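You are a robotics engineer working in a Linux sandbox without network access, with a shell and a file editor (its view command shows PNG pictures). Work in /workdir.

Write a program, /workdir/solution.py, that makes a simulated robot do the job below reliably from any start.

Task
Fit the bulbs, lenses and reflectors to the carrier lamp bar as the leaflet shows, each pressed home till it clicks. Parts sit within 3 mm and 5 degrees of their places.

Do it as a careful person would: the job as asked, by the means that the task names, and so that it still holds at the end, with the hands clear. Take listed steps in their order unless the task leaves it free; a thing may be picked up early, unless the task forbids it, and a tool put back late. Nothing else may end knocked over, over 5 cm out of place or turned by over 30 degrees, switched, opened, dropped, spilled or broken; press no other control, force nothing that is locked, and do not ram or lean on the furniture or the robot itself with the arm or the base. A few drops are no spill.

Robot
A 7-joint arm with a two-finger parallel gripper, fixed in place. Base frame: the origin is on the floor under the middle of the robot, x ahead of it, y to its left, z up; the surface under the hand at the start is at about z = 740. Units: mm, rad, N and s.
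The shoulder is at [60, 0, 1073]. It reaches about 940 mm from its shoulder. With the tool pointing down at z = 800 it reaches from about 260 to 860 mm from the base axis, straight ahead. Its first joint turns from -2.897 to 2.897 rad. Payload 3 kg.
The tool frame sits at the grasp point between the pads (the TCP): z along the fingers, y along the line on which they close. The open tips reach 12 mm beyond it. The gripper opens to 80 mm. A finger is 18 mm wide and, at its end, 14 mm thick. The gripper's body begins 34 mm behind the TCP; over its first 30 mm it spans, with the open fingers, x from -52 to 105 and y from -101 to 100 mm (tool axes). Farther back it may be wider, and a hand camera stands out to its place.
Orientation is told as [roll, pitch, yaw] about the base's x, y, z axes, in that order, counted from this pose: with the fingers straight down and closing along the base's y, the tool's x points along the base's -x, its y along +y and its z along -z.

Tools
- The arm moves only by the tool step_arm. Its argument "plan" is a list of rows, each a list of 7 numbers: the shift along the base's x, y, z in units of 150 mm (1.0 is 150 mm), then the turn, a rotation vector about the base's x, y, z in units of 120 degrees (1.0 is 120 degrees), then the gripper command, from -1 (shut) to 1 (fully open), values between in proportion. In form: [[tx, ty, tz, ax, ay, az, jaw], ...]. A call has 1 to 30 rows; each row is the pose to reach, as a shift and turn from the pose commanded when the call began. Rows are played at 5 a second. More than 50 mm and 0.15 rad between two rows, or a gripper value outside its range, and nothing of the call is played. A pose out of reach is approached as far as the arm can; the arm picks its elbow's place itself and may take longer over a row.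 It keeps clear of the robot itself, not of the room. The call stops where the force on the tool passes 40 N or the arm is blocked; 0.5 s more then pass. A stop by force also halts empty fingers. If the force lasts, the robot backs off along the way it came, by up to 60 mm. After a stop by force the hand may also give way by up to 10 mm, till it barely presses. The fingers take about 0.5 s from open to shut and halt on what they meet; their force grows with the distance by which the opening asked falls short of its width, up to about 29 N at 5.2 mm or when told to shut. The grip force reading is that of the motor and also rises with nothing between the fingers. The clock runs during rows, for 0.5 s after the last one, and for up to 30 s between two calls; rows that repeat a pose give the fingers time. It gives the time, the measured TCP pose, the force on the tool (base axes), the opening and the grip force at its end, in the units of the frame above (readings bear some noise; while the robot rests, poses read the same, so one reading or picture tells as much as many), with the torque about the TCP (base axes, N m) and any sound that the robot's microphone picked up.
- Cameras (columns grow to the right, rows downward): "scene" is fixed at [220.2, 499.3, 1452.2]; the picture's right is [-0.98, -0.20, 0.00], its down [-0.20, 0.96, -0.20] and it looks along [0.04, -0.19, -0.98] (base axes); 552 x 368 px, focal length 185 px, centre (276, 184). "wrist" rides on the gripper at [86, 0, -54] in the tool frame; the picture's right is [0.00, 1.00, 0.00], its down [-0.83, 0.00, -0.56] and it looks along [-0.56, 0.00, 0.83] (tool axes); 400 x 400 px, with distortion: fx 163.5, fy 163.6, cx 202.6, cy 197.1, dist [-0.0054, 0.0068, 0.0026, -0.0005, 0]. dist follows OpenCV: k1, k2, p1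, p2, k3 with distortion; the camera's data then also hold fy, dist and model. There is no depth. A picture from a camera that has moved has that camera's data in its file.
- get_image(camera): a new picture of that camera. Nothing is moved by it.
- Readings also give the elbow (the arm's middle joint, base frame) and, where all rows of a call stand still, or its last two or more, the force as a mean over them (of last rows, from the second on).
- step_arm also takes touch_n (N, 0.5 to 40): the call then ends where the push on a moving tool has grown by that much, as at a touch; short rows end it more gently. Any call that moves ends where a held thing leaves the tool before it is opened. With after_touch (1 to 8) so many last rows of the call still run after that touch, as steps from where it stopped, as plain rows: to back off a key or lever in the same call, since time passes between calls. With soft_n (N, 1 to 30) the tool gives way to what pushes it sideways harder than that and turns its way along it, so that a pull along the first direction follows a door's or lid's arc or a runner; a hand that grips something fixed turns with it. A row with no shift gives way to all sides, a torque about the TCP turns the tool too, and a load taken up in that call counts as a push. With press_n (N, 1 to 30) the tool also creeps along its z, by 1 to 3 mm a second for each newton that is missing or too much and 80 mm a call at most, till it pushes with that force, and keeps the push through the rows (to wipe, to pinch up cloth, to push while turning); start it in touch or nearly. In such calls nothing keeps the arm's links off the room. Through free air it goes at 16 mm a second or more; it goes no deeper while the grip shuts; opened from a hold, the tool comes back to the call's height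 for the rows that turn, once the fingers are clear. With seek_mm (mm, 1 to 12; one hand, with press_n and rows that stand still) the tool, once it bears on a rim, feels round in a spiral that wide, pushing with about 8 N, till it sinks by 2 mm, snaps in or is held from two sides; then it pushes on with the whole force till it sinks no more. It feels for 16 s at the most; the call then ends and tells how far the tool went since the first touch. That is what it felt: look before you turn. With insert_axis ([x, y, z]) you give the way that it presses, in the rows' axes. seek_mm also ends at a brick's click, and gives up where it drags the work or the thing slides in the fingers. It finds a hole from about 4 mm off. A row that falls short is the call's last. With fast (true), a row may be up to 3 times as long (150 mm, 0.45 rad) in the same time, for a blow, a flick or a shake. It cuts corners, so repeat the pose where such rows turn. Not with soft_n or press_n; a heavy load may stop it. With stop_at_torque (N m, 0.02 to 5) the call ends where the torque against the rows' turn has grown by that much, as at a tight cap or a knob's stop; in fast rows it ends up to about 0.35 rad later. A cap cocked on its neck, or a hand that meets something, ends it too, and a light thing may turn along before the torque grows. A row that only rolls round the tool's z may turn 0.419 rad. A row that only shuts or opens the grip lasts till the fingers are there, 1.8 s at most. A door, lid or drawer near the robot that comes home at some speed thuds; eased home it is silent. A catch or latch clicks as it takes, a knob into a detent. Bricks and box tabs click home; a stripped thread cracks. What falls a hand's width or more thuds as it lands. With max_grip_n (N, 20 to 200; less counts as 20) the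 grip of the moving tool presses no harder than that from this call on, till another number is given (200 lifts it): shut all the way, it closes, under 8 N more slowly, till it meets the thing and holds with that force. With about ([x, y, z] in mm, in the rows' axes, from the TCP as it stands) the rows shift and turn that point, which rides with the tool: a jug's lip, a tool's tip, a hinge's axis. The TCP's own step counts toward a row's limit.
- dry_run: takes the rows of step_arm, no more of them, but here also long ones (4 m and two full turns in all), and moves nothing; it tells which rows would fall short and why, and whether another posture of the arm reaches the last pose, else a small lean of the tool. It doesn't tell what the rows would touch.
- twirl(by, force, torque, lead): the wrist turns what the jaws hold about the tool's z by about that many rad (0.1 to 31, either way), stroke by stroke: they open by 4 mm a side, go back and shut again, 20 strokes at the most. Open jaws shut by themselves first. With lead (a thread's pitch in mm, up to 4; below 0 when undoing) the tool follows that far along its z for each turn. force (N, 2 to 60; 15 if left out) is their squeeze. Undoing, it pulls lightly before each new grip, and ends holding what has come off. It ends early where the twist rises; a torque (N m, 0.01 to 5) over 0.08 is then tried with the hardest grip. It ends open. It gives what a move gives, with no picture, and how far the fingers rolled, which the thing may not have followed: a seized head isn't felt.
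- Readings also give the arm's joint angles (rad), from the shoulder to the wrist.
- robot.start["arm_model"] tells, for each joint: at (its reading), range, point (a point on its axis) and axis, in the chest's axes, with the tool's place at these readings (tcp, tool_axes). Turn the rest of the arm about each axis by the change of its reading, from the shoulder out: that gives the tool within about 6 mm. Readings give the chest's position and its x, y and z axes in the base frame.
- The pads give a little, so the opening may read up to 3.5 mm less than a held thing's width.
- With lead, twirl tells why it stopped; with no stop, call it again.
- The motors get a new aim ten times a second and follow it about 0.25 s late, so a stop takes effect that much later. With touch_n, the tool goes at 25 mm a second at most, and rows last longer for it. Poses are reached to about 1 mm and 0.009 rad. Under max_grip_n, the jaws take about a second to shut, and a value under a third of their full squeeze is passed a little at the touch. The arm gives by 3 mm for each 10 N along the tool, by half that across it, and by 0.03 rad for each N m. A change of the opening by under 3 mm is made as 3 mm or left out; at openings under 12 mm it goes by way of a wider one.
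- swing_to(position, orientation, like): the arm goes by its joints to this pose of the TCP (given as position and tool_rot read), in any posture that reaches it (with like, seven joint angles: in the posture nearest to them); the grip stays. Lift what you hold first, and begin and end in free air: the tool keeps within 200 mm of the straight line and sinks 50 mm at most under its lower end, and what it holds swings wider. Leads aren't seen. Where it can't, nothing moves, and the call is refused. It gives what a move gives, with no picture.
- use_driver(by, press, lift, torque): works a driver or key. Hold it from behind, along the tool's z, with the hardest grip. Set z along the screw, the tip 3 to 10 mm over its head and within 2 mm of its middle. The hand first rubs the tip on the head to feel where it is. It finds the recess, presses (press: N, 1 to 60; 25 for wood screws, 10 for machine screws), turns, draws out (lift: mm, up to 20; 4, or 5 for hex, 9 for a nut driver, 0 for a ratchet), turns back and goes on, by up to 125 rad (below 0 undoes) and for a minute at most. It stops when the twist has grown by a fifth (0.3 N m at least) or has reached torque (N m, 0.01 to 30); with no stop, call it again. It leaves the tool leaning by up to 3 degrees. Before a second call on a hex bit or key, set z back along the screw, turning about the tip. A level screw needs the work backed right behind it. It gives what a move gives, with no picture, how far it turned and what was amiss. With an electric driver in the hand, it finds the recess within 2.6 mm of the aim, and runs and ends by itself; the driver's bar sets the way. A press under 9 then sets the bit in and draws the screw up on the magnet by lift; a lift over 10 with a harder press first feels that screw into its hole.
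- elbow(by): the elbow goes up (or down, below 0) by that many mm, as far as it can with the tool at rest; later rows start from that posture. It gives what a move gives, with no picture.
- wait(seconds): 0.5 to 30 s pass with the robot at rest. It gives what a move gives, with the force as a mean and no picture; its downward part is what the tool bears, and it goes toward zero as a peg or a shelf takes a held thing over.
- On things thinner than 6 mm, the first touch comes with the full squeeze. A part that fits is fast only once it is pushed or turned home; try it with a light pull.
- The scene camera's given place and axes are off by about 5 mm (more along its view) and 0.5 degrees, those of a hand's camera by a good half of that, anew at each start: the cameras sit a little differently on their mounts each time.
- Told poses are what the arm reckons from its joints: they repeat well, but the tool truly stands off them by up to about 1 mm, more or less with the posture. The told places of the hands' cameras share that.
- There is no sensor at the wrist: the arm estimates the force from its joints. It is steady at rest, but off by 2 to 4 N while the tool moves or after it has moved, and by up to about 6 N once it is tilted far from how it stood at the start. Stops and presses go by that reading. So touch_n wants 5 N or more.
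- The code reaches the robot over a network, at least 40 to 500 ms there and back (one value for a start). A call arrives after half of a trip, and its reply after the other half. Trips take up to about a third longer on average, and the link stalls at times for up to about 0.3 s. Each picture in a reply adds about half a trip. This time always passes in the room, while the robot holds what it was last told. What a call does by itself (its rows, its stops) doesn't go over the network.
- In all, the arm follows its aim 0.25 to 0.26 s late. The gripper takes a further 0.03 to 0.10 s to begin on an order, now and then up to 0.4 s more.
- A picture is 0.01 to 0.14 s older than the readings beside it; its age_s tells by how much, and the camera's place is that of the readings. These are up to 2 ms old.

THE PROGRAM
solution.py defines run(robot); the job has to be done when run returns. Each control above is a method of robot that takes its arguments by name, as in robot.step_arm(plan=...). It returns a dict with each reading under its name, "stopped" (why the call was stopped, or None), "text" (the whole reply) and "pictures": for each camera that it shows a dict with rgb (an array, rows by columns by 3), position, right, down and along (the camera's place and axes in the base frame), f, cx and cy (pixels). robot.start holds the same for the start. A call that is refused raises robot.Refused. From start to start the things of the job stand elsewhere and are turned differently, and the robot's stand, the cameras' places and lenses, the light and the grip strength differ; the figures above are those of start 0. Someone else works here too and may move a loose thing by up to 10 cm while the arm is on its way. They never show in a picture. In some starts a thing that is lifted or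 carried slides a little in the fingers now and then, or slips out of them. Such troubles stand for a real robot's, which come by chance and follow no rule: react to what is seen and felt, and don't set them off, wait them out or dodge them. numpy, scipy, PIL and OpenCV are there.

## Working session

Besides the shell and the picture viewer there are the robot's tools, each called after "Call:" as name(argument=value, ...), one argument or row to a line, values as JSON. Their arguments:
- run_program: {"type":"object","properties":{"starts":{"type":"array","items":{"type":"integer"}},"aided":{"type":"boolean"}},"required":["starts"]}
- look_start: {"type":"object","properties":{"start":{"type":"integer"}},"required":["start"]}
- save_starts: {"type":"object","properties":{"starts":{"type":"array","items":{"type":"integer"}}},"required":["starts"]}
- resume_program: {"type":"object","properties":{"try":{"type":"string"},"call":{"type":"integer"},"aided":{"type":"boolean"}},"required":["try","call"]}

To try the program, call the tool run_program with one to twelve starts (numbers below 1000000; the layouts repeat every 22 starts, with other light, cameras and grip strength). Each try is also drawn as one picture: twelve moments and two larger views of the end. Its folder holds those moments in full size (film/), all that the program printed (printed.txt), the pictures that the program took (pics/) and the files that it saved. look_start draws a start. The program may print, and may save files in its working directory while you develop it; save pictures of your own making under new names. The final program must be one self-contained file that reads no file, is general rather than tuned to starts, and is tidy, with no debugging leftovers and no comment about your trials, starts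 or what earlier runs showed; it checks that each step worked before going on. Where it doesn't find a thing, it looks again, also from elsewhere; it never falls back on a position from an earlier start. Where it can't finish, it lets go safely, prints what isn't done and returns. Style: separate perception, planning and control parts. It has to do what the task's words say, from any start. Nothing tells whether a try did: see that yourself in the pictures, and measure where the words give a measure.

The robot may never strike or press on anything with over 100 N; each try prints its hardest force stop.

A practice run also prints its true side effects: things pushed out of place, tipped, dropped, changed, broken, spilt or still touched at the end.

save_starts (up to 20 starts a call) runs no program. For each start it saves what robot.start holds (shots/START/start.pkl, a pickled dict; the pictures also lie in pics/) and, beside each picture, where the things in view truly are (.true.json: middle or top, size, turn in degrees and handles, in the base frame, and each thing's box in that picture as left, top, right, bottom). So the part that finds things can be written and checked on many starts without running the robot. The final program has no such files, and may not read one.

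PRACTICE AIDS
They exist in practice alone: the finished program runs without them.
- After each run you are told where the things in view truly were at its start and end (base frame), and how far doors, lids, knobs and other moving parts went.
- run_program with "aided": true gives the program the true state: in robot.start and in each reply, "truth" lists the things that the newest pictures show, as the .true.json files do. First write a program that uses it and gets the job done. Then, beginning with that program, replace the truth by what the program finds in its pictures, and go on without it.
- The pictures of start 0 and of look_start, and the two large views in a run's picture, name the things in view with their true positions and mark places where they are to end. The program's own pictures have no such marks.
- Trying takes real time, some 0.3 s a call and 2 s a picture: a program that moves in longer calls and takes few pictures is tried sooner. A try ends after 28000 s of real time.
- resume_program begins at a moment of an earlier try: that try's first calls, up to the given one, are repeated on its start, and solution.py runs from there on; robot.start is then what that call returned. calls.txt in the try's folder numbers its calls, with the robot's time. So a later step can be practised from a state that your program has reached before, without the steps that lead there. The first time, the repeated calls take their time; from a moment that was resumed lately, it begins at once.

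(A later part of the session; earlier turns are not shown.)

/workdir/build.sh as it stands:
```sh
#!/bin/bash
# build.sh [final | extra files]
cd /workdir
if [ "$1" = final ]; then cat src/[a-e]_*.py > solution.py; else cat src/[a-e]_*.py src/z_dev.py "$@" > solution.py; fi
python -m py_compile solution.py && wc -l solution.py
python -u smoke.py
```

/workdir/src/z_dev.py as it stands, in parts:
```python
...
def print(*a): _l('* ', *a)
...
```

```bash
cd /workdir && export OMP_NUM_THREADS=1 OPENBLAS_NUM_THREADS=1 && ./build.sh final && awk 'length>120{print FILENAME": "FNR}' solution.py; grep -n -i "start [0-9]\|trial\|debug\|TODO\|open(\|truth\|pickle" solution.py; python -m pyflakes solution.py 2>&1 | head; md5sum solution.py; sed -n 106,330p src/b_perception.py
```

```text
2161 solution.py
smoke ok: swing_to
python3.13: No module named pyflakes
b4174a2afc5cc9ab1d8ac23865c4793a  solution.py


class PlanView:
    """A level square grid, onto which the pictures of several views are laid."""

    def __init__(self, frame, half, cell):
        self.frame, self.cell = frame, cell
        self.x, self.y = (np.arange(-h, h + 0.01, cell) for h in half)
        self.points = frame(np.dstack([*np.meshgrid(self.x, self.y), np.zeros((len(self.y), len(self.x)))]))

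    def blend(self, views, layer, sharpness=0.0):
        """The mean of the views' layers, the nearer views weighing more; 0 where none sees."""
        total, weights = 0.0, 1e-12
        for view in views:
            values, seen = view.sample(layer(view), self.points)
            weight = seen * (400 / np.linalg.norm(self.points - view.camera.p, axis=2)) ** sharpness
            total, weights = total + weight * values, weights + weight
        return (total / weights).astype(np.float32)

    def match(self, layers, pattern, radius, step):
        """Per cell, the best score and yaw of a pattern; pattern(x, y) gives a weight for each layer."""
        span = np.arange(-int(radius / self.cell), int(radius / self.cell) + 1) * self.cell
        x, y = np.meshgrid(span, span)
        angles = np.arange(0, np.pi, step)
        best, best_yaw = np.full(layers[0].shape, -np.inf), np.zeros(layers[0].shape)
        for angle in angles:
            c, s = np.cos(angle), np.sin(angle)
            score = sum(cv2.filter2D(layer, -1, weights.astype(np.float32), borderType=cv2.BORDER_CONSTANT)
                        for layer, weights in zip(layers, pattern(c * x + s * y, c * y - s * x)))
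            best_yaw[score > best] = angle + self.frame.yaw
            best = np.maximum(best, score)
        return best, best_yaw


def evenly(region):
    return region / max(region.sum(), 1)


# ---- The bar --------------------------------------------------------------------------

def spot_bar(views, table, least, near=None):
    """The bar's rough pose, as a dark strip with a white label on wood; None if it isn't seen."""
    def pattern(x, y):
        def within(half_x, half_y):
            return (abs(x) < half_x) & (abs(y) < half_y)
        label, body = within(*LABEL_HALF), within(*BAR_HALF)
        border = within(BAR_HALF[0] + 35, BAR_HALF[1] + 35) & ~within(BAR_HALF[0] + 5, BAR_HALF[1] + 10)
        return 0.4 * evenly(body & ~label), 0.3 * evenly(label), 0.3 * evenly(border)

    middle, half, cell = ((0.0, 0.0), (1100, 1100), 7.0) if near is None else (near.p[:2], (480, 480), 4.0)
    plan = PlanView(flat_pose(*middle, table + BAR_TOP, 0.0), half, cell)
    layers = [plan.blend(views, lambda view: 2 * view.share[name] - 1, 3) for name in ("dark", "white", "wood")]
    score, yaw = plan.match(layers, pattern, 335, deg(2))
    at = np.unravel_index(score.argmax(), score.shape)
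    return flat_pose(*plan.points[at][:2], table, yaw[at]) if score[at] > least else None


def right_way_round(views, bar):
    """The bar's pose with x running from left to right: the label's red line is its lower one."""
    x, y = np.meshgrid(np.linspace(-45, 45, 46), np.linspace(3, 17, 8))
    redness = []
    for side in (-1, 1):
        samples = [view.sample(view.redness, bar(np.dstack([x, side * y, 0 * x + BAR_TOP]))) for view in views]
        redness.append(np.concatenate([values[seen] for values, seen in samples]).mean())
    return bar if redness[0] > redness[1] else Pose(bar.p, bar.R @ about_z(np.pi))


def bar_edges(eye):
    """Points on the bar's edges as seen from eye, in the bar's frame.

    Gives the points, their outward normals and 1 or -1 for a lighter or darker inside.
    """
    edges = []

    def rectangle(x0, x1, half_y, z, contrast, count, all_round=False):
        corners = np.array([[x0, -half_y, z], [x1, -half_y, z], [x1, half_y, z], [x0, half_y, z]])
        for a, b in zip(corners, np.roll(corners, -1, axis=0)):
            normal = np.cross(b - a, UP) / np.linalg.norm(b - a)
            if all_round or (eye - a) @ normal < 0:
                edges.extend((a + t * (b - a), normal, contrast) for t in np.linspace(0.08, 0.92, count))

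    rectangle(-LABEL_HALF[0], LABEL_HALF[0], LABEL_HALF[1], BAR_TOP, 1, 20, all_round=True)
    rectangle(1 - BAR_HALF[0], BAR_HALF[0] - 1, BAR_HALF[1] - 0.4, BAR_TOP - 1.7, -1, 30)
    for side in (-1, 1):
        for plate in PLATES:
            rectangle(*sorted(side * x for x in plate), PLATE_HALF_WIDTH, PLATE_TOP, 1, 10)
        for kind, (nx, ny) in itertools.product(BULBS, ring(1.0)):
            normal, middle = np.array([nx, ny, 0.0]), np.array([side * kind.station, 0.0, 0.0])
            height = PLATE_TOP if (eye - middle) @ normal > SOCKET_RADIUS else SOCKET_TOP
            edges.append((middle + SOCKET_RADIUS * normal + height * UP, normal, -1))
    points, normals, contrast = (np.array(column) for column in zip(*edges))
    return points + PRINT_RISE * UP, normals, contrast


def find_edges(view, camera, points, normals, contrast, reach):
    """Look up to reach pixels across each model edge for the step in brightness."""
    pixels = view.project(points, camera)
    along = view.project(points + 0.1 * np.cross(normals, UP), camera) - pixels
    along /= np.linalg.norm(along, axis=1)[:, None] + 1e-9
    across = along[:, ::-1] * [1, -1]
    across *= np.sign(((view.project(points + 0.1 * normals, camera) - pixels) * across).sum(1))[:, None]
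    offsets = np.arange(-reach - 1, reach + 1.01, 0.25)
    lines = pixels[:, None] + offsets[None, :, None] * across[:, None]
    profile = sum(map_coordinates(view.grey, (lines + k * along[:, None]).T[::-1], order=1).T for k in (-1, 0, 1)) / 3
    step, offsets = (profile[:, :-8] - profile[:, 8:]) * contrast[:, None], offsets[4:-4]
    peak, height = step.argmax(1), step.max(1)
    weight = np.maximum(step - 0.6 * height[:, None], 0) * (abs(offsets - offsets[peak][:, None]) < 2)
    found = pixels + ((weight * offsets).sum(1) / (weight.sum(1) + 1e-9))[:, None] * across
    clear = map_coordinates(view.free.astype(np.float32), lines.T[::-1], order=0).min(0) > 0
    return found, across, clear & (height > 10) & (peak > 0) & (peak < len(offsets) - 1)


def fit_bar(views, bar, mount, height_slack=10.0):
    """Fit the bar's pose, the table's height and the camera's mount to the bar's edges.

    Gives the pose, the mounting error and the number of edge points that agree with them.
    """
    lever = np.array([1, 1, 1, 200, 200, 200])
    slack = np.r_[30, 30, height_slack, 30, np.full(6, 8), 0.5, np.ones(3 * len(views))]

    def unpack(x):
        error = mount + x[4:10] / lever
        cameras = [view.mounted(error).shifted(shift) for view, shift in zip(views, x[11:].reshape(-1, 3))]
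        return flat_pose(*(bar.p + x[:3]), bar.yaw + x[3] / 200), error, cameras

    def misses(x):
        pose, _, cameras = unpack(x)
        return np.concatenate([((view.project(pose(points), camera) - found) * across).sum(1) + contrast * x[10]
                               for view, camera, (points, contrast, found, across) in zip(views, cameras, matches)])

    x = np.zeros(len(slack))
    for reach in (8, 5, 3, 2):
        pose, _, cameras = unpack(x)
        matches = []
        for view, camera in zip(views, cameras):
            points, normals, contrast = bar_edges(pose.local(camera.p))
            found, across, good = find_edges(view, camera, pose(points), normals @ pose.R.T, contrast, reach)
            matches.append((points[good], contrast[good], found[good], across[good]))
        x = solve(misses, x, slack, scale=max(0.3, reach / 6))
    return *unpack(x)[:2], int((abs(misses(x)) < 0.7).sum())


class BarTracker:
    """Follows the bar by comparing what shows of its top with a first picture from the same pose."""

    def __init__(self, view, bar):
        self.points = PlanView(flat_pose(0, 0, BAR_TOP, 0), np.add(BAR_HALF, 3), 1.5).points
        self.first, self.seen = view.sample(view.grey, bar(self.points))

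    def align(self, view, scene, bar):
        """The pose near this one in which both pictures agree best, and their correlation."""
        def pattern(image):
            fine, coarse = (cv2.GaussianBlur(image * shown, (0, 0), width)
                            / (cv2.GaussianBlur(shown, (0, 0), width) + 1e-6) for width in (blur, 4 * blur))
            return (fine - coarse)[shown > 0] / 20

        def moved(x):
            return bar @ flat_pose(x[0], x[1], 0, x[2] / 200)

        def look(pose):
            return view.sample(view.grey, pose(self.points))[0]

        for blur in (5.0, 2.5, 0.7):
            covered, seen = view.sample(view.showing(scene.fitted_solids(bar) + scene.upset_solids(), 3.0),
                                        bar(self.points))
            shown = (self.seen & seen & (covered == 0)).astype(np.float32)
            if shown.mean() < 0.1:
                return bar, 0.0
            bar = moved(solve(lambda x: pattern(look(moved(x)) - self.first), np.zeros(3), np.full(3, 30.0),
                              scale=1.0, rounds=8, probe=0.4))
        return bar, float(np.corrcoef(pattern(look(bar)), pattern(self.first))[0, 1])

    def follow(self, view, scene):
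        """The bar's pose now, or None if it isn't seen well."""
        bar, match = self.align(view, scene, scene.bar)
        if match < 0.75 and (rough := spot_bar([view], scene.table, 0.1, scene.bar)):
            yaw = scene.bar.yaw + wrap(rough.yaw - scene.bar.yaw, np.pi)
            bar, match = self.align(view, scene, flat_pose(*rough.p, yaw))
        return bar if match >= 0.75 else None


def solve(misses, x, slack, scale, rounds=4, probe=0.05):
    """Robust Gauss-Newton steps; slack tells how far each unknown may plausibly lie from 0."""
    for _ in range(rounds):
        miss = misses(x)
        slopes = np.array([misses(x + probe * unit) - miss for unit in np.eye(len(x))]).T / probe
        weighted = slopes.T / (1 + (miss / scale) ** 2)
        step = np.linalg.solve(weighted @ slopes + np.diag(slack ** -2.0), -weighted @ miss - x / slack ** 2)
        x = x + step
        if abs(step).max() < 0.02:
            break
    return x


# ---- The parts ------------------------------------------------------------------------

SURE = 0.68     # a find of this quality is taken for a part


def outside(corners, pixels):
    """How many pixels each pixel lies outside the hull of these corners; below 0 inside."""
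    hull = corners[cv2.convexHull(corners.astype(np.float32), returnPoints=False)[:, 0]]
    normals = (np.roll(hull, -1, axis=0) - hull)[:, ::-1] * [1, -1]
    normals /= np.linalg.norm(normals, axis=1)[:, None] + 1e-9
    return (pixels @ normals.T - (hull * normals).sum(1)).max(1)


class Outline:
    """Compares a part's model with the patch of a picture round it."""

    def __init__(self, view, kind, pose, hidden, margin):
        self.view, self.kind = view, kind
        corners = view.project(pose(np.vstack([kind.shell, *kind.cap])))
        low, high = corners.min(0) - margin, corners.max(0) + margin
        stride = max(1, int((high - low).max() / 70))
        columns, rows = np.mgrid[tuple(slice(int(a), int(b) + 1, stride) for a, b in zip(low, high))].reshape(2, -1)
        self.pixels = np.c_[columns, rows].astype(float)
        at = np.clip(rows, 0, view.free.shape[0] - 1), np.clip(columns, 0, view.free.shape[1] - 1)
        self.seen = view.free[at] & ~hidden[at] & (at[0] == rows) & (at[1] == columns)
        self.colour, self.cap, self.wood = (view.share[name][at] for name in (kind.colour, "cap", "wood"))
        glare = view.share["glare"][at] if kind.colour != "white" else 0.0
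        self.weight = self.seen * (1 - glare)

    def draw(self, pose, bleed, soft):
        def covered(corners, grown):
```

Call:
run_program(
  starts=[165,166,167,168,169,170,171,172,173,174,175,176],
)

```text
start 165: the program ran to its end; ended at 799 s after 519 calls; force stops 0; side effects: none; picture: runs/036_start165/film.png
truly, at the start (base frame, mm): carrier lamp bar middle [595.0, 274.0, 759.0], turned -48.0 degrees; small bulb middle [247.0, 573.0, 747.0], turned -77.0 degrees; large bulb middle [567.0, 47.0, 749.0], turned -146.0 degrees; amber bulb middle [688.0, 335.0, 749.0], turned 31.0 degrees; small bulb middle [618.0, 429.0, 747.0], turned 169.0 degrees; large bulb middle [410.0, 193.0, 749.0], turned -41.0 degrees; amber bulb middle [473.0, 135.0, 749.0], turned 115.0 degrees; round reflector middle [397.0, 647.0, 746.0], turned 154.0 degrees; red lens middle [272.0, 402.0, 765.0], turned -142.0 degrees; amber lens middle [371.0, 530.0, 765.0], turned 130.0 degrees; round reflector middle [929.0, 71.0, 746.0], turned 105.0 degrees; red lens middle [812.0, -69.0, 765.0], turned -4.0 degrees; amber lens middle [809.0, 224.0, 765.0], turned 143.0 degrees; bulb block middle [426.0, 285.0, 747.0], turned -45.0 degrees; bulb block middle [568.0, 144.0, 747.0], turned -45.0 degrees
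truly, at the end (base frame, mm): carrier lamp bar middle [595.0, 275.0, 759.0], turned -48.0 degrees; round reflector middle [531.0, 346.0, 770.0], turned 151.0 degrees; red lens middle [478.0, 404.0, 789.0], turned 132.0 degrees; amber lens middle [424.0, 464.0, 789.0], turned 132.0 degrees; round reflector middle [659.0, 203.0, 770.0], turned 73.0 degrees; red lens middle [711.0, 145.0, 789.0], turned -48.0 degrees; amber lens middle [766.0, 85.0, 789.0], turned -48.0 degrees; bulb block middle [568.0, 144.0, 747.0], turned -45.0 degrees; leaflet middle [815.0, 472.0, 873.0], turned -53.0 degrees; bulb block middle [426.0, 285.0, 747.0], turned -45.0 degrees
left large bulb: the large bulb is not where it was
All parts are fitted and clicked home.

start 166: the program ran to its end; ended at 2085 s after 1151 calls; force stops 0; side effects: none; picture: runs/036_start166/film.png
truly, at the start (base frame, mm): carrier lamp bar middle [554.0, 412.0, 759.0], turned -45.0 degrees; small bulb middle [434.0, 666.0, 747.0], turned -116.0 degrees; large bulb middle [616.0, 69.0, 749.0], turned -57.0 degrees; amber bulb middle [534.0, 588.0, 749.0], turned -165.0 degrees; small bulb middle [463.0, 209.0, 747.0], turned -27.0 degrees; large bulb middle [790.0, 452.0, 749.0], turned 75.0 degrees; amber bulb middle [407.0, 279.0, 749.0], turned 23.0 degrees; round reflector middle [200.0, 455.0, 746.0], turned 63.0 degrees; red lens middle [258.0, 550.0, 765.0], turned 30.0 degrees; amber lens middle [246.0, 715.0, 765.0], turned -113.0 degrees; round reflector middle [718.0, 65.0, 746.0], turned -36.0 degrees; red lens middle [902.0, 177.0, 765.0], turned 29.0 degrees; amber lens middle [663.0, 157.0, 765.0], turned -37.0 degrees; bulb block middle [391.0, 391.0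, 747.0], turned -45.0 degrees; bulb block middle [532.0, 250.0, 747.0], turned -45.0 degrees
truly, at the end (base frame, mm): carrier lamp bar middle [552.0, 411.0, 759.0], turned -45.0 degrees; large bulb middle [413.0, 549.0, 789.0], turned -75.0 degrees; amber bulb middle [371.0, 591.0, 789.0], turned -108.0 degrees; small bulb middle [463.0, 209.0, 747.0], turned -27.0 degrees; large bulb middle [799.0, 492.0, 750.0], turned 15.0 degrees; round reflector middle [200.0, 455.0, 746.0], turned 63.0 degrees; red lens middle [258.0, 550.0, 765.0], turned 30.0 degrees; amber lens middle [246.0, 715.0, 765.0], turned -113.0 degrees; red lens middle [902.0, 177.0, 765.0], turned 29.0 degrees; amber lens middle [663.0, 157.0, 765.0], turned -37.0 degrees; leaflet middle [652.0, 668.0, 873.0], turned -44.0 degrees; bulb block middle [532.0, 250.0, 747.0], turned -45.0 degrees; bulb block middle [391.0, 391.0, 747.0], turned -45.0 degrees
left large bulb: the large bulb has slipped out of the fingers
left large bulb: the hand has no room at the large bulb
left large bulb: the hand has no room at the large bulb
right large bulb: the hand has no room at the large bulb
right large bulb: the hand has no room at the large bulb
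right large bulb: the hand has no room at the large bulb
right large bulb: the hand has no room at the large bulb
right large bulb: the hand has no room at the large bulb
right large bulb: the hand has no room at the large bulb
right large bulb: the hand has no room at the large bulb
right large bulb: the hand has no room at the large bulb
right large bulb: the hand has no room at the large bulb
right large bulb: the hand has no room at the large bulb
right large bulb: the hand has no room at the large bulb
right large bulb: the hand has no room at the large bulb
right large bulb: the hand has no room at the large bulb
right large bulb: the hand has no room at the large bulb
right large bulb: the hand has no room at the large bulb
right large bulb: the hand has no room at the large bulb
Stopped: the right large bulb could not be fitted.
Not done: right large bulb, right small bulb, left amber lens, left red lens, left reflector, right amber lens, right red lens, right reflector

start 167: the program ran to its end; ended at 888 s after 578 calls; force stops 0; side effects: none; picture: runs/036_start167/film.png
truly, at the start (base frame, mm): carrier lamp bar middle [447.0, 448.0, 759.0], turned -45.0 degrees; small bulb middle [304.0, 487.0, 747.0], turned -143.0 degrees; large bulb middle [387.0, 215.0, 749.0], turned -40.0 degrees; amber bulb middle [250.0, 360.0, 749.0], turned -82.0 degrees; small bulb middle [534.0, 74.0, 747.0], turned -54.0 degrees; large bulb middle [549.0, 208.0, 749.0], turned -85.0 degrees; amber bulb middle [347.0, 248.0, 749.0], turned 113.0 degrees; round reflector middle [161.0, 523.0, 746.0], turned 140.0 degrees; red lens middle [148.0, 764.0, 765.0], turned 173.0 degrees; amber lens middle [365.0, 773.0, 765.0], turned 71.0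 degrees; round reflector middle [659.0, 368.0, 746.0], turned -123.0 degrees; red lens middle [903.0, 297.0, 765.0], turned -70.0 degrees; amber lens middle [802.0, 233.0, 765.0], turned 146.0 degrees; bulb block middle [426.0, 285.0, 747.0], turned -45.0 degrees; bulb block middle [285.0, 426.0, 747.0], turned -45.0 degrees
truly, at the end (base frame, mm): carrier lamp bar middle [447.0, 448.0, 759.0], turned -45.0 degrees; round reflector middle [380.0, 516.0, 770.0], turned -160.0 degrees; red lens middle [324.0, 571.0, 789.0], turned 135.0 degrees; amber lens middle [267.0, 628.0, 789.0], turned 135.0 degrees; round reflector middle [515.0, 380.0, 770.0], turned 26.0 degrees; red lens middle [570.0, 325.0, 789.0], turned -45.0 degrees; amber lens middle [628.0, 268.0, 789.0], turned 135.0 degrees; leaflet middle [653.0, 627.0, 873.0], turned -55.0 degrees; bulb block middle [426.0, 285.0, 747.0], turned -45.0 degrees; bulb block middle [285.0, 426.0, 747.0], turned -45.0 degrees
right small bulb: the small bulb is not between the fingers
All parts are fitted and clicked home.

start 168: the program ran to its end; ended at 868 s after 562 calls; force stops 0; side effects: none; picture: runs/036_start168/film.png
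truly, at the start (base frame, mm): carrier lamp bar middle [518.0, 448.0, 759.0], turned -45.0 degrees; small bulb middle [246.0, 552.0, 747.0], turned 23.0 degrees; large bulb middle [417.0, 445.0, 749.0], turned -105.0 degrees; amber bulb middle [557.0, 292.0, 749.0], turned -68.0 degrees; small bulb middle [521.0, 170.0, 747.0], turned 24.0 degrees; large bulb middle [556.0, 562.0, 749.0], turned 136.0 degrees; amber bulb middle [612.0, 112.0, 749.0], turned -169.0 degrees; round reflector middle [387.0, 743.0, 746.0], turned -43.0 degrees; red lens middle [249.0, 426.0, 765.0], turned -35.0 degrees; amber lens middle [242.0, 670.0, 765.0], turned 17.0 degrees; round reflector middle [652.0, 181.0, 746.0], turned 57.0 degrees; red lens middle [832.0, 142.0, 765.0], turned -55.0 degrees; amber lens middle [839.0, 387.0, 765.0], turned -167.0 degrees; bulb block middle [497.0, 285.0, 747.0], turned -45.0 degrees
truly, at the end (base frame, mm): carrier lamp bar middle [517.0, 447.0, 759.0], turned -45.0 degrees; round reflector middle [448.0, 515.0, 770.0], turned 28.0 degrees; red lens middle [393.0, 570.0, 789.0], turned -45.0 degrees; amber lens middle [335.0, 627.0, 789.0], turned -45.0 degrees; round reflector middle [585.0, 380.0, 770.0], turned 148.0 degrees; red lens middle [640.0, 325.0, 789.0], turned -45.0 degrees; amber lens middle [698.0, 268.0, 789.0], turned -45.0 degrees; leaflet middle [693.0, 658.0, 873.0], turned -49.0 degrees; bulb block middle [356.0, 427.0, 747.0], turned -45.0 degrees; bulb block middle [497.0, 285.0, 747.0], turned -45.0 degrees
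All parts are fitted and clicked home.

start 169: the program ran to its end; ended at 1040 s after 606 calls; force stops 0; side effects: none; picture: runs/036_start169/film.png
truly, at the start (base frame, mm): carrier lamp bar middle [448.0, 448.0, 759.0], turned -45.0 degrees; small bulb middle [361.0, 353.0, 747.0], turned 23.0 degrees; large bulb middle [242.0, 381.0, 749.0], turned -118.0 degrees; amber bulb middle [169.0, 488.0, 749.0], turned -170.0 degrees; small bulb middle [707.0, 248.0, 747.0], turned 141.0 degrees; large bulb middle [514.0, 87.0, 749.0], turned -88.0 degrees; amber bulb middle [516.0, 258.0, 749.0], turned 12.0 degrees; round reflector middle [31.0, 682.0, 746.0], turned 61.0 degrees; red lens middle [120.0, 564.0, 765.0], turned -9.0 degrees; amber lens middle [235.0, 760.0, 765.0], turned -161.0 degrees; round reflector middle [561.0, 151.0, 746.0], turned 120.0 degrees; red lens middle [362.0, 229.0, 765.0], turned -42.0 degrees; amber lens middle [807.0, 154.0, 765.0], turned 121.0 degrees; bulb block middle [426.0, 285.0, 747.0], turned -45.0 degrees; bulb block middle [285.0, 426.0, 747.0], turned -45.0 degrees
truly, at the end (base frame, mm): carrier lamp bar middle [448.0, 448.0, 759.0], turned -45.0 degrees; round reflector middle [380.0, 516.0, 770.0], turned 136.0 degrees; red lens middle [325.0, 571.0, 789.0], turned -45.0 degrees; amber lens middle [268.0, 628.0, 789.0], turned -45.0 degrees; round reflector middle [516.0, 380.0, 770.0], turned -135.0 degrees; red lens middle [571.0, 325.0, 789.0], turned -45.0 degrees; amber lens middle [628.0, 267.0, 789.0], turned 135.0 degrees; leaflet middle [622.0, 609.0, 873.0], turned -34.0 degrees; bulb block middle [426.0, 285.0, 747.0], turned -45.0 degrees; bulb block middle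 [285.0, 426.0, 747.0], turned -45.0 degrees
left amber bulb: the amber bulb is not where it was
All parts are fitted and clicked home.

start 170: the program ran to its end; ended at 812 s after 527 calls; force stops 0; side effects: none; picture: runs/036_start170/film.png
truly, at the start (base frame, mm): carrier lamp bar middle [524.0, 395.0, 759.0], turned -45.0 degrees; small bulb middle [538.0, 92.0, 747.0], turned 79.0 degrees; large bulb middle [365.0, 426.0, 749.0], turned -33.0 degrees; amber bulb middle [279.0, 694.0, 749.0], turned 141.0 degrees; small bulb middle [545.0, 483.0, 747.0], turned 144.0 degrees; large bulb middle [328.0, 305.0, 749.0], turned -131.0 degrees; amber bulb middle [478.0, 326.0, 749.0], turned 106.0 degrees; round reflector middle [335.0, 788.0, 746.0], turned 151.0 degrees; red lens middle [266.0, 486.0, 765.0], turned 14.0 degrees; amber lens middle [217.0, 590.0, 765.0], turned -123.0 degrees; round reflector middle [645.0, -19.0, 746.0], turned -97.0 degrees; red lens middle [764.0, 51.0, 765.0], turned -58.0 degrees; amber lens middle [856.0, 147.0, 765.0], turned -174.0 degrees; bulb block middle [356.0, 356.0, 747.0], turned -45.0 degrees; bulb block middle [497.0, 214.0, 747.0], turned -45.0 degrees; leaflet middle [763.0, 503.0, 873.0], turned -57.0 degrees
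truly, at the end (base frame, mm): carrier lamp bar middle [524.0, 395.0, 759.0], turned -45.0 degrees; round reflector middle [456.0, 464.0, 770.0], turned -107.0 degrees; red lens middle [401.0, 519.0, 789.0], turned -45.0 degrees; amber lens middle [344.0, 577.0, 789.0], turned -45.0 degrees; round reflector middle [592.0, 327.0, 770.0], turned 37.0 degrees; red lens middle [647.0, 272.0, 789.0], turned -45.0 degrees; amber lens middle [704.0, 214.0, 789.0], turned 135.0 degrees; leaflet middle [763.0, 503.0, 873.0], turned -57.0 degrees; bulb block middle [356.0, 356.0, 747.0], turned -45.0 degrees; bulb block middle [497.0, 214.0, 747.0], turned -45.0 degrees
All parts are fitted and clicked home.

start 171: the program ran to its end; ended at 928 s after 511 calls; force stops 0; side effects: none; picture: runs/036_start171/film.png
truly, at the start (base frame, mm): carrier lamp bar middle [500.0, 391.0, 759.0], turned 136.0 degrees; small bulb middle [530.0, 689.0, 747.0], turned 91.0 degrees; large bulb middle [447.0, 308.0, 749.0], turned -137.0 degrees; amber bulb middle [189.0, 501.0, 749.0], turned 173.0 degrees; small bulb middle [432.0, 183.0, 747.0], turned 68.0 degrees; large bulb middle [284.0, 309.0, 749.0], turned -90.0 degrees; amber bulb middle [371.0, 241.0, 749.0], turned 37.0 degrees; round reflector middle [446.0, 770.0, 746.0], turned -85.0 degrees; red lens middle [178.0, 605.0, 765.0], turned 131.0 degrees; amber lens middle [246.0, 365.0, 765.0], turned 45.0 degrees; round reflector middle [605.0, 93.0, 746.0], turned 56.0 degrees; red lens middle [656.0, 6.0, 765.0], turned -97.0 degrees; amber lens middle [784.0, 127.0, 765.0], turned -12.0 degrees; bulb block middle [497.0, 214.0, 747.0], turned -45.0 degrees; bulb block middle [356.0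, 356.0, 747.0], turned -45.0 degrees
truly, at the end (base frame, mm): carrier lamp bar middle [500.0, 391.0, 759.0], turned 136.0 degrees; round reflector middle [431.0, 457.0, 770.0], turned 160.0 degrees; red lens middle [374.0, 511.0, 789.0], turned 136.0 degrees; amber lens middle [316.0, 567.0, 789.0], turned 136.0 degrees; round reflector middle [570.0, 325.0, 770.0], turned 162.0 degrees; red lens middle [626.0, 271.0, 789.0], turned -44.0 degrees; amber lens middle [685.0, 215.0, 789.0], turned -44.0 degrees; bulb block middle [356.0, 356.0, 747.0], turned -45.0 degrees; leaflet middle [786.0, 462.0, 873.0], turned -56.0 degrees; bulb block middle [497.0, 214.0, 747.0], turned -45.0 degrees
All parts are fitted and clicked home.

start 172: the program ran to its end; ended at 989 s after 621 calls; force stops 0; side effects: none; picture: runs/036_start172/film.png
truly, at the start (base frame, mm): carrier lamp bar middle [544.0, 376.0, 759.0], turned 132.0 degrees; small bulb middle [359.0, 236.0, 747.0], turned 52.0 degrees; large bulb middle [589.0, 174.0, 749.0], turned 168.0 degrees; amber bulb middle [440.0, 182.0, 749.0], turned -97.0 degrees; small bulb middle [623.0, 133.0, 747.0], turned -112.0 degrees; large bulb middle [590.0, 91.0, 749.0], turned -75.0 degrees; amber bulb middle [499.0, 100.0, 749.0], turned 38.0 degrees; round reflector middle [278.0, 597.0, 746.0], turned 44.0 degrees; red lens middle [194.0, 485.0, 765.0], turned -144.0 degrees; amber lens middle [215.0, 670.0, 765.0], turned 132.0 degrees; round reflector middle [826.0, 12.0, 746.0], turned 48.0 degrees; red lens middle [901.0, 117.0, 765.0], turned 53.0 degrees; amber lens middle [664.0, 51.0, 765.0], turned -60.0 degrees; bulb block middle [356.0, 356.0, 747.0], turned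 -45.0 degrees; leaflet middle [600.0, 625.0, 873.0], turned -42.0 degrees; bulb block middle [497.0, 214.0, 747.0], turned -45.0 degrees
truly, at the end (base frame, mm): carrier lamp bar middle [544.0, 376.0, 759.0], turned 132.0 degrees; round reflector middle [479.0, 446.0, 770.0], turned -169.0 degrees; red lens middle [426.0, 504.0, 789.0], turned 132.0 degrees; amber lens middle [372.0, 564.0, 789.0], turned 132.0 degrees; round reflector middle [608.0, 305.0, 770.0], turned 114.0 degrees; red lens middle [661.0, 247.0, 789.0], turned 132.0 degrees; amber lens middle [716.0, 187.0, 789.0], turned -48.0 degrees; leaflet middle [600.0, 625.0, 873.0], turned -42.0 degrees; bulb block middle [497.0, 214.0, 747.0], turned -45.0 degrees; bulb block middle [356.0, 356.0, 747.0], turned -45.0 degrees
right reflector: the reflector has slipped out of the fingers
All parts are fitted and clicked home.

start 173: the program ran to its end; ended at 958 s after 588 calls; force stops 0; side effects: none; picture: runs/036_start173/film.png
truly, at the start (base frame, mm): carrier lamp bar middle [518.0, 432.0, 759.0], turned -46.0 degrees; small bulb middle [276.0, 689.0, 747.0], turned -56.0 degrees; large bulb middle [195.0, 487.0, 750.0], turned 10.0 degrees; amber bulb middle [213.0, 673.0, 749.0], turned 105.0 degrees; small bulb middle [443.0, 257.0, 747.0], turned -169.0 degrees; large bulb middle [426.0, 350.0, 749.0], turned 119.0 degrees; amber bulb middle [265.0, 417.0, 749.0], turned 45.0 degrees; round reflector middle [272.0, 835.0, 746.0], turned -156.0 degrees; red lens middle [124.0, 584.0, 765.0], turned -97.0 degrees; amber lens middle [133.0, 716.0, 765.0], turned -140.0 degrees; round reflector middle [826.0, 257.0, 746.0], turned -20.0 degrees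; red lens middle [734.0, 119.0, 765.0], turned 108.0 degrees; amber lens middle [620.0, 178.0, 765.0], turned 73.0 degrees; bulb block middle [356.0, 427.0, 747.0], turned -45.0 degrees; bulb block middle [497.0, 285.0, 747.0], turned -45.0 degrees
truly, at the end (base frame, mm): carrier lamp bar middle [518.0, 432.0, 759.0], turned -46.0 degrees; round reflector middle [452.0, 501.0, 770.0], turned 121.0 degrees; red lens middle [397.0, 557.0, 789.0], turned -46.0 degrees; amber lens middle [341.0, 615.0, 789.0], turned -46.0 degrees; round reflector middle [585.0, 363.0, 770.0], turned 152.0 degrees; red lens middle [639.0, 307.0, 789.0], turned 134.0 degrees; amber lens middle [696.0, 249.0, 789.0], turned 134.0 degrees; leaflet middle [706.0, 623.0, 873.0], turned -53.0 degrees; bulb block middle [497.0, 285.0, 747.0], turned -45.0 degrees; bulb block middle [356.0, 427.0, 747.0], turned -45.0 degrees
All parts are fitted and clicked home.

start 174: the program ran to its end; ended at 924 s after 557 calls; force stops 0; side effects: none; picture: runs/036_start174/film.png
truly, at the start (base frame, mm): carrier lamp bar middle [375.0, 474.0, 759.0], turned -45.0 degrees; small bulb middle [435.0, 542.0, 747.0], turned 34.0 degrees; large bulb middle [378.0, 351.0, 749.0], turned -110.0 degrees; amber bulb middle [311.0, 227.0, 750.0], turned 16.0 degrees; small bulb middle [97.0, 435.0, 747.0], turned 12.0 degrees; large bulb middle [420.0, 126.0, 749.0], turned -86.0 degrees; amber bulb middle [725.0, 322.0, 749.0], turned 95.0 degrees; round reflector middle [29.0, 776.0, 746.0], turned -94.0 degrees; red lens middle [80.0, 555.0, 765.0], turned -109.0 degrees; amber lens middle [-12.0, 633.0, 765.0], turned -90.0 degrees; round reflector middle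 [513.0, 163.0, 746.0], turned -34.0 degrees; red lens middle [497.0, 69.0, 765.0], turned -43.0 degrees; amber lens middle [643.0, 89.0, 765.0], turned -124.0 degrees; bulb block middle [356.0, 285.0, 747.0], turned -45.0 degrees; bulb block middle [214.0, 426.0, 747.0], turned -45.0 degrees; leaflet middle [535.0, 667.0, 873.0], turned -50.0 degrees
truly, at the end (base frame, mm): carrier lamp bar middle [376.0, 474.0, 759.0], turned -45.0 degrees; round reflector middle [308.0, 542.0, 770.0], turned -170.0 degrees; red lens middle [253.0, 598.0, 789.0], turned -45.0 degrees; amber lens middle [197.0, 655.0, 789.0], turned -45.0 degrees; round reflector middle [443.0, 405.0, 770.0], turned 57.0 degrees; red lens middle [498.0, 350.0, 789.0], turned -45.0 degrees; amber lens middle [554.0, 292.0, 789.0], turned -45.0 degrees; leaflet middle [535.0, 667.0, 873.0], turned -50.0 degrees; bulb block middle [214.0, 426.0, 747.0], turned -45.0 degrees; bulb block middle [356.0, 285.0, 747.0], turned -45.0 degrees
left large bulb: the large bulb is not where it was
All parts are fitted and clicked home.

start 175: the program ran to its end; ended at 944 s after 550 calls; force stops 0; side effects: none; picture: runs/036_start175/film.png
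truly, at the start (base frame, mm): carrier lamp bar middle [416.0, 483.0, 759.0], turned -44.0 degrees; small bulb middle [529.0, 259.0, 747.0], turned 50.0 degrees; large bulb middle [667.0, 371.0, 749.0], turned -52.0 degrees; amber bulb middle [480.0, 204.0, 750.0], turned 129.0 degrees; small bulb middle [423.0, 588.0, 747.0], turned -33.0 degrees; large bulb middle [459.0, 330.0, 749.0], turned 46.0 degrees; amber bulb middle [268.0, 507.0, 749.0], turned 107.0 degrees; round reflector middle [138.0, 778.0, 746.0], turned 169.0 degrees; red lens middle [163.0, 582.0, 765.0], turned -69.0 degrees; amber lens middle [140.0, 462.0, 765.0], turned 48.0 degrees; round reflector middle [577.0, 56.0, 746.0], turned 139.0 degrees; red lens middle [607.0, 163.0, 765.0], turned -82.0 degrees; amber lens middle [732.0, 227.0, 765.0], turned 142.0 degrees; bulb block middle [285.0, 426.0, 747.0], turned -45.0 degrees; bulb block middle [426.0, 285.0, 747.0], turned -45.0 degrees
truly, at the end (base frame, mm): carrier lamp bar middle [417.0, 483.0, 759.0], turned -44.0 degrees; round reflector middle [348.0, 550.0, 770.0], turned 110.0 degrees; red lens middle [292.0, 604.0, 789.0], turned -44.0 degrees; amber lens middle [234.0, 661.0, 789.0], turned 136.0 degrees; round reflector middle [485.0, 416.0, 770.0], turned -86.0 degrees; red lens middle [541.0, 362.0, 789.0], turned -44.0 degrees; amber lens middle [600.0, 306.0, 789.0], turned 136.0 degrees; leaflet middle [633.0, 607.0, 873.0], turned -45.0 degrees; bulb block middle [285.0, 426.0, 747.0], turned -45.0 degrees; bulb block middle [426.0, 285.0, 747.0], turned -45.0 degrees
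All parts are fitted and clicked home.

start 176: the program ran to its end; ended at 966 s after 573 calls; force stops 0; side effects: none; picture: runs/036_start176/film.png
truly, at the start (base frame, mm): carrier lamp bar middle [306.0, 518.0, 759.0], turned -45.0 degrees; small bulb middle [248.0, 470.0, 747.0], turned 145.0 degrees; large bulb middle [489.0, 460.0, 749.0], turned 68.0 degrees; amber bulb middle [255.0, 696.0, 750.0], turned -8.0 degrees; small bulb middle [381.0, 555.0, 747.0], turned 21.0 degrees; large bulb middle [74.0, 454.0, 749.0], turned 174.0 degrees; amber bulb middle [552.0, 427.0, 749.0], turned 74.0 degrees; round reflector middle [3.0, 791.0, 746.0], turned -25.0 degrees; red lens middle [-68.0, 696.0, 765.0], turned 37.0 degrees; amber lens middle [181.0, 847.0, 765.0], turned -118.0 degrees; round reflector middle [429.0, 196.0, 746.0], turned -117.0 degrees; red lens middle [692.0, 252.0, 765.0], turned 73.0 degrees; amber lens middle [685.0, 490.0, 765.0], turned -7.0 degrees; bulb block middle [285.0, 356.0, 747.0], turned -45.0 degrees; bulb block middle [143.0, 497.0, 747.0], turned -45.0 degrees
truly, at the end (base frame, mm): carrier lamp bar middle [307.0, 519.0, 759.0], turned -45.0 degrees; round reflector middle [239.0, 587.0, 770.0], turned -86.0 degrees; red lens middle [184.0, 642.0, 789.0], turned 135.0 degrees; amber lens middle [127.0, 699.0, 789.0], turned 135.0 degrees; round reflector middle [375.0, 451.0, 770.0], turned -12.0 degrees; red lens middle [430.0, 395.0, 789.0], turned 135.0 degrees; amber lens middle [487.0, 338.0, 789.0], turned -45.0 degrees; leaflet middle [450.0, 704.0, 873.0], turned -48.0 degrees; bulb block middle [143.0, 497.0, 747.0], turned -45.0 degrees; bulb block middle [285.0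, 356.0, 747.0], turned -45.0 degrees
All parts are fitted and clicked home.
```

```bash
cd /workdir && md5sum solution.py && cp solution.py solution_v6_final.py && rm -rf src_v6 && cp -r src src_v6; ls runs/036_start166 runs/036_start166/film; sed -n 1,3p runs/036_start166/calls.txt | cut -c1-250; grep -n "left the tool" runs/036_start166/calls.txt | cut -c1-250
```

```text
b4174a2afc5cc9ab1d8ac23865c4793a  solution.py
runs/036_start166:
calls.txt
film
film.png
pics
printed.txt
solution.py

runs/036_start166/film:
00_0s.png
01_46s.png
02_97s.png
03_200s.png
04_318s.png
05_490s.png
06_674s.png
07_833s.png
08_1033s.png
09_1427s.png
10_1761s.png
11_2085s.png
1 3.4 s swing_to
2 4.5 s wait
3 4.6 s get_image
```

View /workdir/runs/036_start166/film.png

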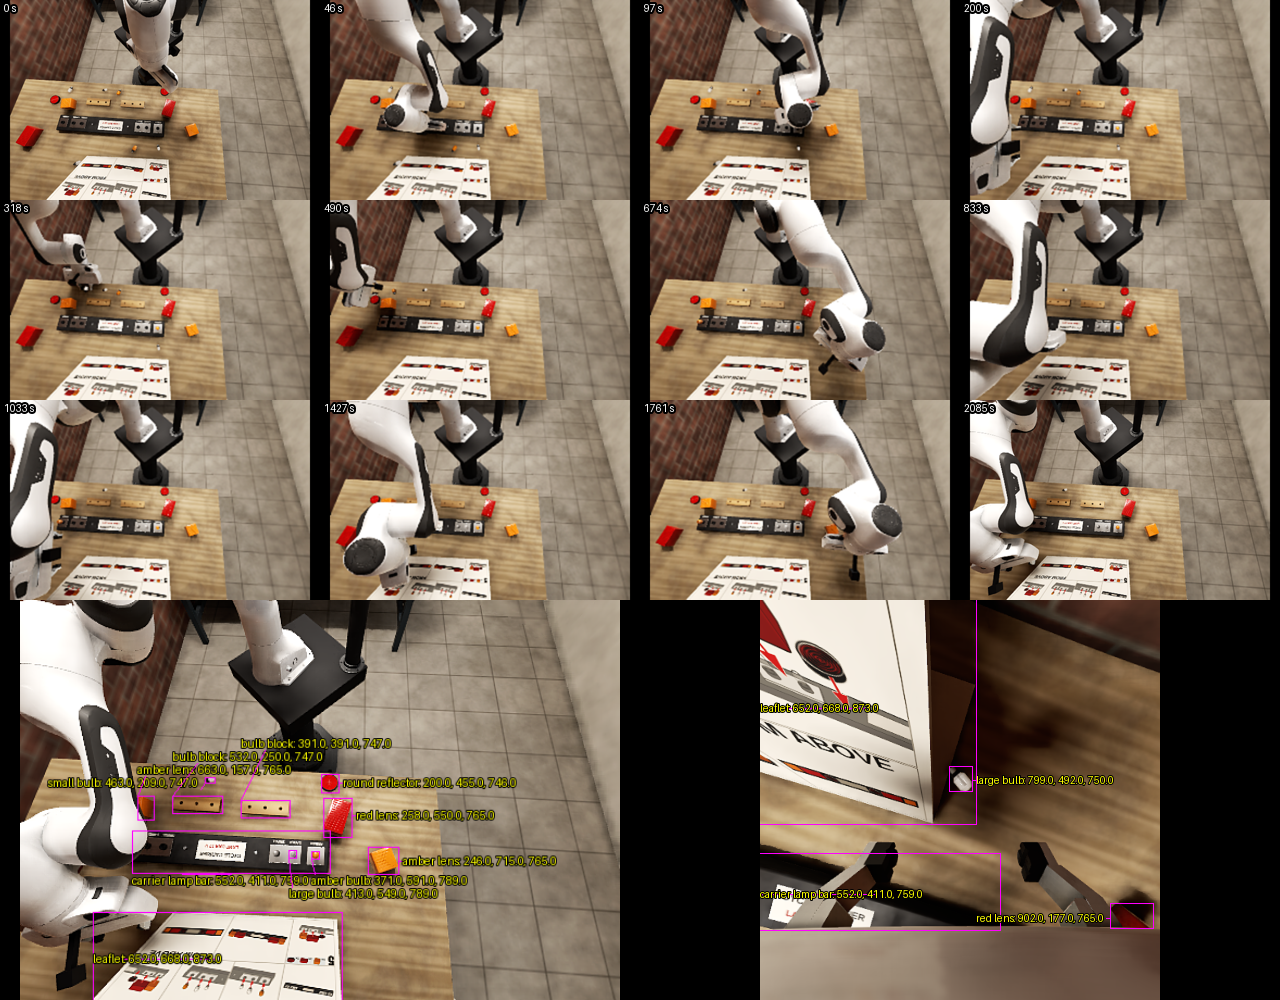

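```bash
cd /workdir && awk '$2>165 && $2<235' runs/036_start166/calls.txt | tr '\n' ';'; echo; ls runs/036_start166/pics | grep png | sed -n 14,28p | tr '\n' ' '; echo; for r in 023_start100 024_start122 030_start144 017_start56; do echo $r; grep -n "> take ('large bulb', \[7[89]" -A14 runs/$r/log.txt | sed 's/ q \[[^]]*\]//' | cut -c1-200 | head -16; done
```

```text
95 167.5 s swing_to;96 169.7 s swing_to;97 170.9 s step_arm;98 172.1 s wait;99 172.2 s get_image;100 175.8 s step_arm;101 176.8 s step_arm;102 178.0 s step_arm;103 180.2 s step_arm;104 181.8 s step_arm;105 182.8 s step_arm;106 183.8 s step_arm;107 185.5 s step_arm;108 187.0 s step_arm;109 188.0 s step_arm;110 189.2 s step_arm;111 191.7 s swing_to;112 193.9 s swing_to;113 195.3 s step_arm;114 196.5 s wait;115 196.6 s get_image;116 200.2 s swing_to;117 203.3 s swing_to;118 204.4 s wait;119 204.6 s get_image;120 208.7 s swing_to;121 211.9 s swing_to;122 213.0 s wait;123 213.1 s get_image;124 225.3 s swing_to;125 228.5 s swing_to;126 229.7 s wait;127 229.8 s get_image;128 233.9 s swing_to;
055_wrist.png 076_wrist.png 081_wrist.png 1000_wrist.png 1003_wrist.png 1007_wrist.png 1011_wrist.png 1014_wrist.png 1017_wrist.png 1020_wrist.png 1023_wrist.png 1026_wrist.png 1030_wrist.png 1033_wrist.png 1036_wrist.png 
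023_start100
140:> take ('large bulb', [789.1, 450.3, 748.8], 151, 'q0.91') ('cost 13.4', [789.2, 451.8, 762.5], 'z', [0.16, 0.5, -0.85], np.float64(42.524879143415845))
141-> travel ('cost 13.4', [789.2, 451.8, 762.5], 'z', [0.16, 0.5, -0.85], np.float64(42.524879143415845))
142-  #96 161s swing dq 0.01  p [747.1, 405.9, 904.4] F [-0.6, -1.5, -0.4] w 80.0  
143-  #97 163s swing dq 0.01  p [789.3, 451.9, 854.3] F [-1.3, -0.8, -1.2] w 80.0  
144-  #98 164s step_ by [0.0, 0.0, 0.0]  p [789.5, 451.9, 854.5] F [-1.6, -0.5, -1.0] w 42.9  
145-  #100 pic
146-  #101 169s step_ by [-3.7, -0.2, -74.4] {'touch_n': 7.0} p [785.3, 451.2, 780.3] F [-1.3, -1.7, -0.4] w 42.9  
147-  #102 170s step_ by [0.5, 0.5, -0.1]  p [785.7, 452.0, 779.8] F [-1.1, -1.5, -0.6] w 42.9  
148-  #103 171s step_ by [2.8, -0.2, -13.4] {'touch_n': 7.0} p [788.6, 451.4, 766.9] F [-0.5, -1.3, -0.7] w 42.9  
149-  #104 172s step_ by [-0.1, 0.4, -0.5]  p [788.4, 452.2, 766.2] F [0.4, -1.5, -0.8] w 42.9  
150-> feel_down [789.2, 451.8, 760.3] 4.0
151-  #105 174s step_ by [0.8, -0.4, -9.9] {'touch_n': 5.0} p [789.4, 451.6, 760.8] F [-0.8, -1.4, -0.8] w 43.0 stopped in row 8: the force on the tool changed by as much as was aske {'stopped in row 
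152-  #106 176s step_ by [-0.2, 0.2, -4.5] {'touch_n': 5.0} p [789.5, 451.3, 760.8] F [-0.4, -1.3, -1.3] w 43.0 stopped in row 5: the force on the tool changed by as much as was aske {'stopped in row 
153-= felt 0.5
154-  #107 177s step_ by [-0.3, 0.5, 2.2]  p [789.2, 452.4, 762.6] F [-1.5, -1.8, -2.1] w 42.9  
024_start122
150:> take ('large bulb', [790.8, 451.2, 750.5], 167, 'q0.91') ('cost 12.1', [789.9, 447.4, 764.2], 'z', [0.27, 0.45, -0.85], np.float64(44.0))
151-> travel ('cost 12.1', [789.9, 447.4, 764.2], 'z', [0.27, 0.45, -0.85], np.float64(44.0))
152-  #104 187s swing dq 0.01  p [789.9, 447.2, 872.2] F [1.9, -1.5, -0.7] w 80.0  
153-  #105 188s step_ by [0.0, 0.0, 0.0]  p [789.9, 447.1, 872.3] F [1.9, -1.6, -0.8] w 44.0  
154-  #107 pic
155-  #108 194s step_ by [-3.4, 1.0, -90.4] {'touch_n': 7.0} p [786.5, 448.0, 781.8] F [2.0, 0.1, 0.2] w 44.0  
156-  #109 196s step_ by [2.6, -0.5, -13.7] {'touch_n': 7.0} p [789.1, 447.6, 769.2] F [1.3, -0.3, 2.2] w 44.0  
157-  #110 197s step_ by [0.0, -0.1, -1.1]  p [788.8, 447.7, 766.7] F [0.3, -0.6, 0.3] w 44.0  
158-  #111 198s step_ by [0.3, -0.2, 1.4]  p [788.8, 447.6, 768.0] F [0.6, -0.4, 0.5] w 44.0  
159-> feel_down [789.9, 447.4, 762.2] 4.0
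160-  #112 201s step_ by [1.1, -0.2, -9.8] {'touch_n': 5.0} p [789.8, 447.2, 762.0] F [1.7, -1.4, 2.0] w 44.0 stopped in row 10: the force on the tool changed by as much as was ask {'stopped in row 10
161-  #113 202s step_ by [0.1, 0.2, -3.8] {'touch_n': 5.0} p [789.6, 447.6, 762.0] F [1.2, 0.1, 1.1] w 44.0 stopped in row 4: the force on the tool changed by as much as was aske {'stopped in row 4': 
162-= felt -0.2
163-  #114 203s step_ by [0.3, -0.2, 2.1]  p [790.7, 446.9, 764.5] F [2.0, -1.9, 0.1] w 44.0  
164-  #115 204s step_ by [-0.8, 0.5, -0.4]  p [789.9, 447.8, 763.4] F [1.9, -1.5, -0.1] w 44.0  
030_start144
142:> take ('large bulb', [789.5, 452.9, 749.0], 166, 'q0.92') ('cost 8.9', [788.3, 448.1, 755.6], 'z', [0.16, 0.62, -0.77], 45)
143-> travel ('cost 8.9', [788.3, 448.1, 755.6], 'z', [0.16, 0.62, -0.77], 45)
144-  #97 156s swing dq 0.06  p [788.2, 448.5, 855.7] F [2.8, 0.6, -2.2] w 79.9  
145-  #98 157s step_ by [0.0, 0.0, 0.0]  p [787.9, 448.5, 855.4] F [3.3, 0.6, -2.1] w 44.9  
146-  #100 pic
147-  #101 163s step_ by [0.4, -0.4, -95.8] {'touch_n': 7.0} p [789.0, 447.9, 759.8] F [3.2, 1.9, -0.7] w 44.9  
148-  #102 164s step_ by [-0.7, 0.2, -0.2]  p [787.8, 447.7, 759.8] F [2.4, 1.7, -0.9] w 44.9  
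149-  #103 165s step_ by [0.5, 0.4, -0.2]  p [788.6, 448.6, 759.8] F [1.6, 1.6, -1.2] w 44.9  
150-> feel_down [788.3, 448.1, 754.1] 4.0
151-  #104 167s step_ by [-0.3, -0.5, -9.7] {'touch_n': 5.0} p [788.6, 448.2, 754.5] F [1.8, 1.9, -1.6] w 44.9 stopped in row 9: the force on the tool changed by as much as was aske {'stopped in row 9
152-  #105 168s step_ by [-0.3, -0.1, -4.4] {'touch_n': 5.0} p [788.8, 448.1, 754.5] F [1.5, 1.9, -1.4] w 44.9 stopped in row 4: the force on the tool changed by as much as was aske {'stopped in row 4
153-= felt 0.4
154-  #106 169s step_ by [-0.5, -0.0, 1.5]  p [787.6, 448.3, 755.1] F [2.4, 1.2, -0.8] w 44.9  
155-  #107 170s step_ by [0.7, -0.2, 0.9]  p [788.6, 448.0, 756.9] F [2.9, 1.4, -1.0] w 44.9  
156-  #108 171s step_ by [0.0, 0.0, 0.0]  p [788.6, 448.0, 756.9] F [3.0, 1.3, -1.3] w 36.3  
017_start56
146:> take ('large bulb', [789.7, 449.7, 749.6], 146, 'q0.89') ('cost 11.4', [786.9, 445.5, 756.0], 'z', [0.12, 0.73, -0.67], 45)
147-> travel ('cost 11.4', [786.9, 445.5, 756.0], 'z', [0.12, 0.73, -0.67], 45)
148-  #105 166s swing dq 0.00  p [747.5, 402.3, 897.7] F [0.4, 1.1, -1.4] w 79.4  
149-  #106 170s swing dq 0.02  p [787.2, 445.4, 847.7] F [-1.7, 0.8, -4.6] w 79.4  
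150-  #107 171s step_ by [0.0, 0.0, 0.0]  p [787.1, 445.4, 847.7] F [-1.7, 0.6, -4.4] w 45.4  
151-  #109 pic
152-  #110 176s step_ by [-0.3, 0.1, -87.7] {'touch_n': 7.0} p [786.3, 445.3, 760.3] F [-0.3, 1.2, -3.8] w 45.4  
153-  #111 177s step_ by [0.6, 0.2, -0.3]  p [787.0, 445.6, 759.8] F [-0.5, 1.8, -4.2] w 45.4  
154-> feel_down [786.9, 445.5, 754.5] 4.0
155-  #112 179s step_ by [-0.1, -0.1, -9.3] {'touch_n': 5.0} p [787.8, 445.5, 755.1] F [-1.6, 1.0, -3.7] w 45.4 stopped in row 7: the force on the tool changed by as much as was aske {'stopped in row 
156-  #113 180s step_ by [-0.9, 0.0, -4.6] {'touch_n': 5.0} p [787.4, 445.3, 755.1] F [-0.7, 0.3, -1.7] w 45.4 stopped in row 4: the force on the tool changed by as much as was aske {'stopped in row 4
157-= felt 0.6
158-  #114 181s step_ by [-0.5, 0.2, 1.5]  p [786.4, 445.2, 756.0] F [-1.0, 1.3, -3.1] w 45.4  
159-  #115 182s step_ by [0.5, 0.3, 0.6]  p [786.9, 446.5, 757.1] F [-0.1, 0.1, -3.5] w 45.4  
160-  #116 184s step_ by [0.0, 0.0, 0.0]  p [786.9, 446.6, 757.2] F [-0.1, 0.1, -3.5] w 35.9  
```

```bash
cd /workdir && cat > solution.py <<'E'
import numpy as np
def run(robot):
    s = robot.start
    print({k: s[k] for k in ('position', 'tool_rot', 'gripper_width', 'grasp_force', 'wrist_force')}, s.get('stopped'))
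    d = robot.get_image(camera='wrist')
    print([(t['name'], t['centre'], t['yaw'], t['tilt']) for t in d.get('truth', []) if 'large' in t['name'] or 'leaf' in t['name']])
E
```

```text
(no output)
```

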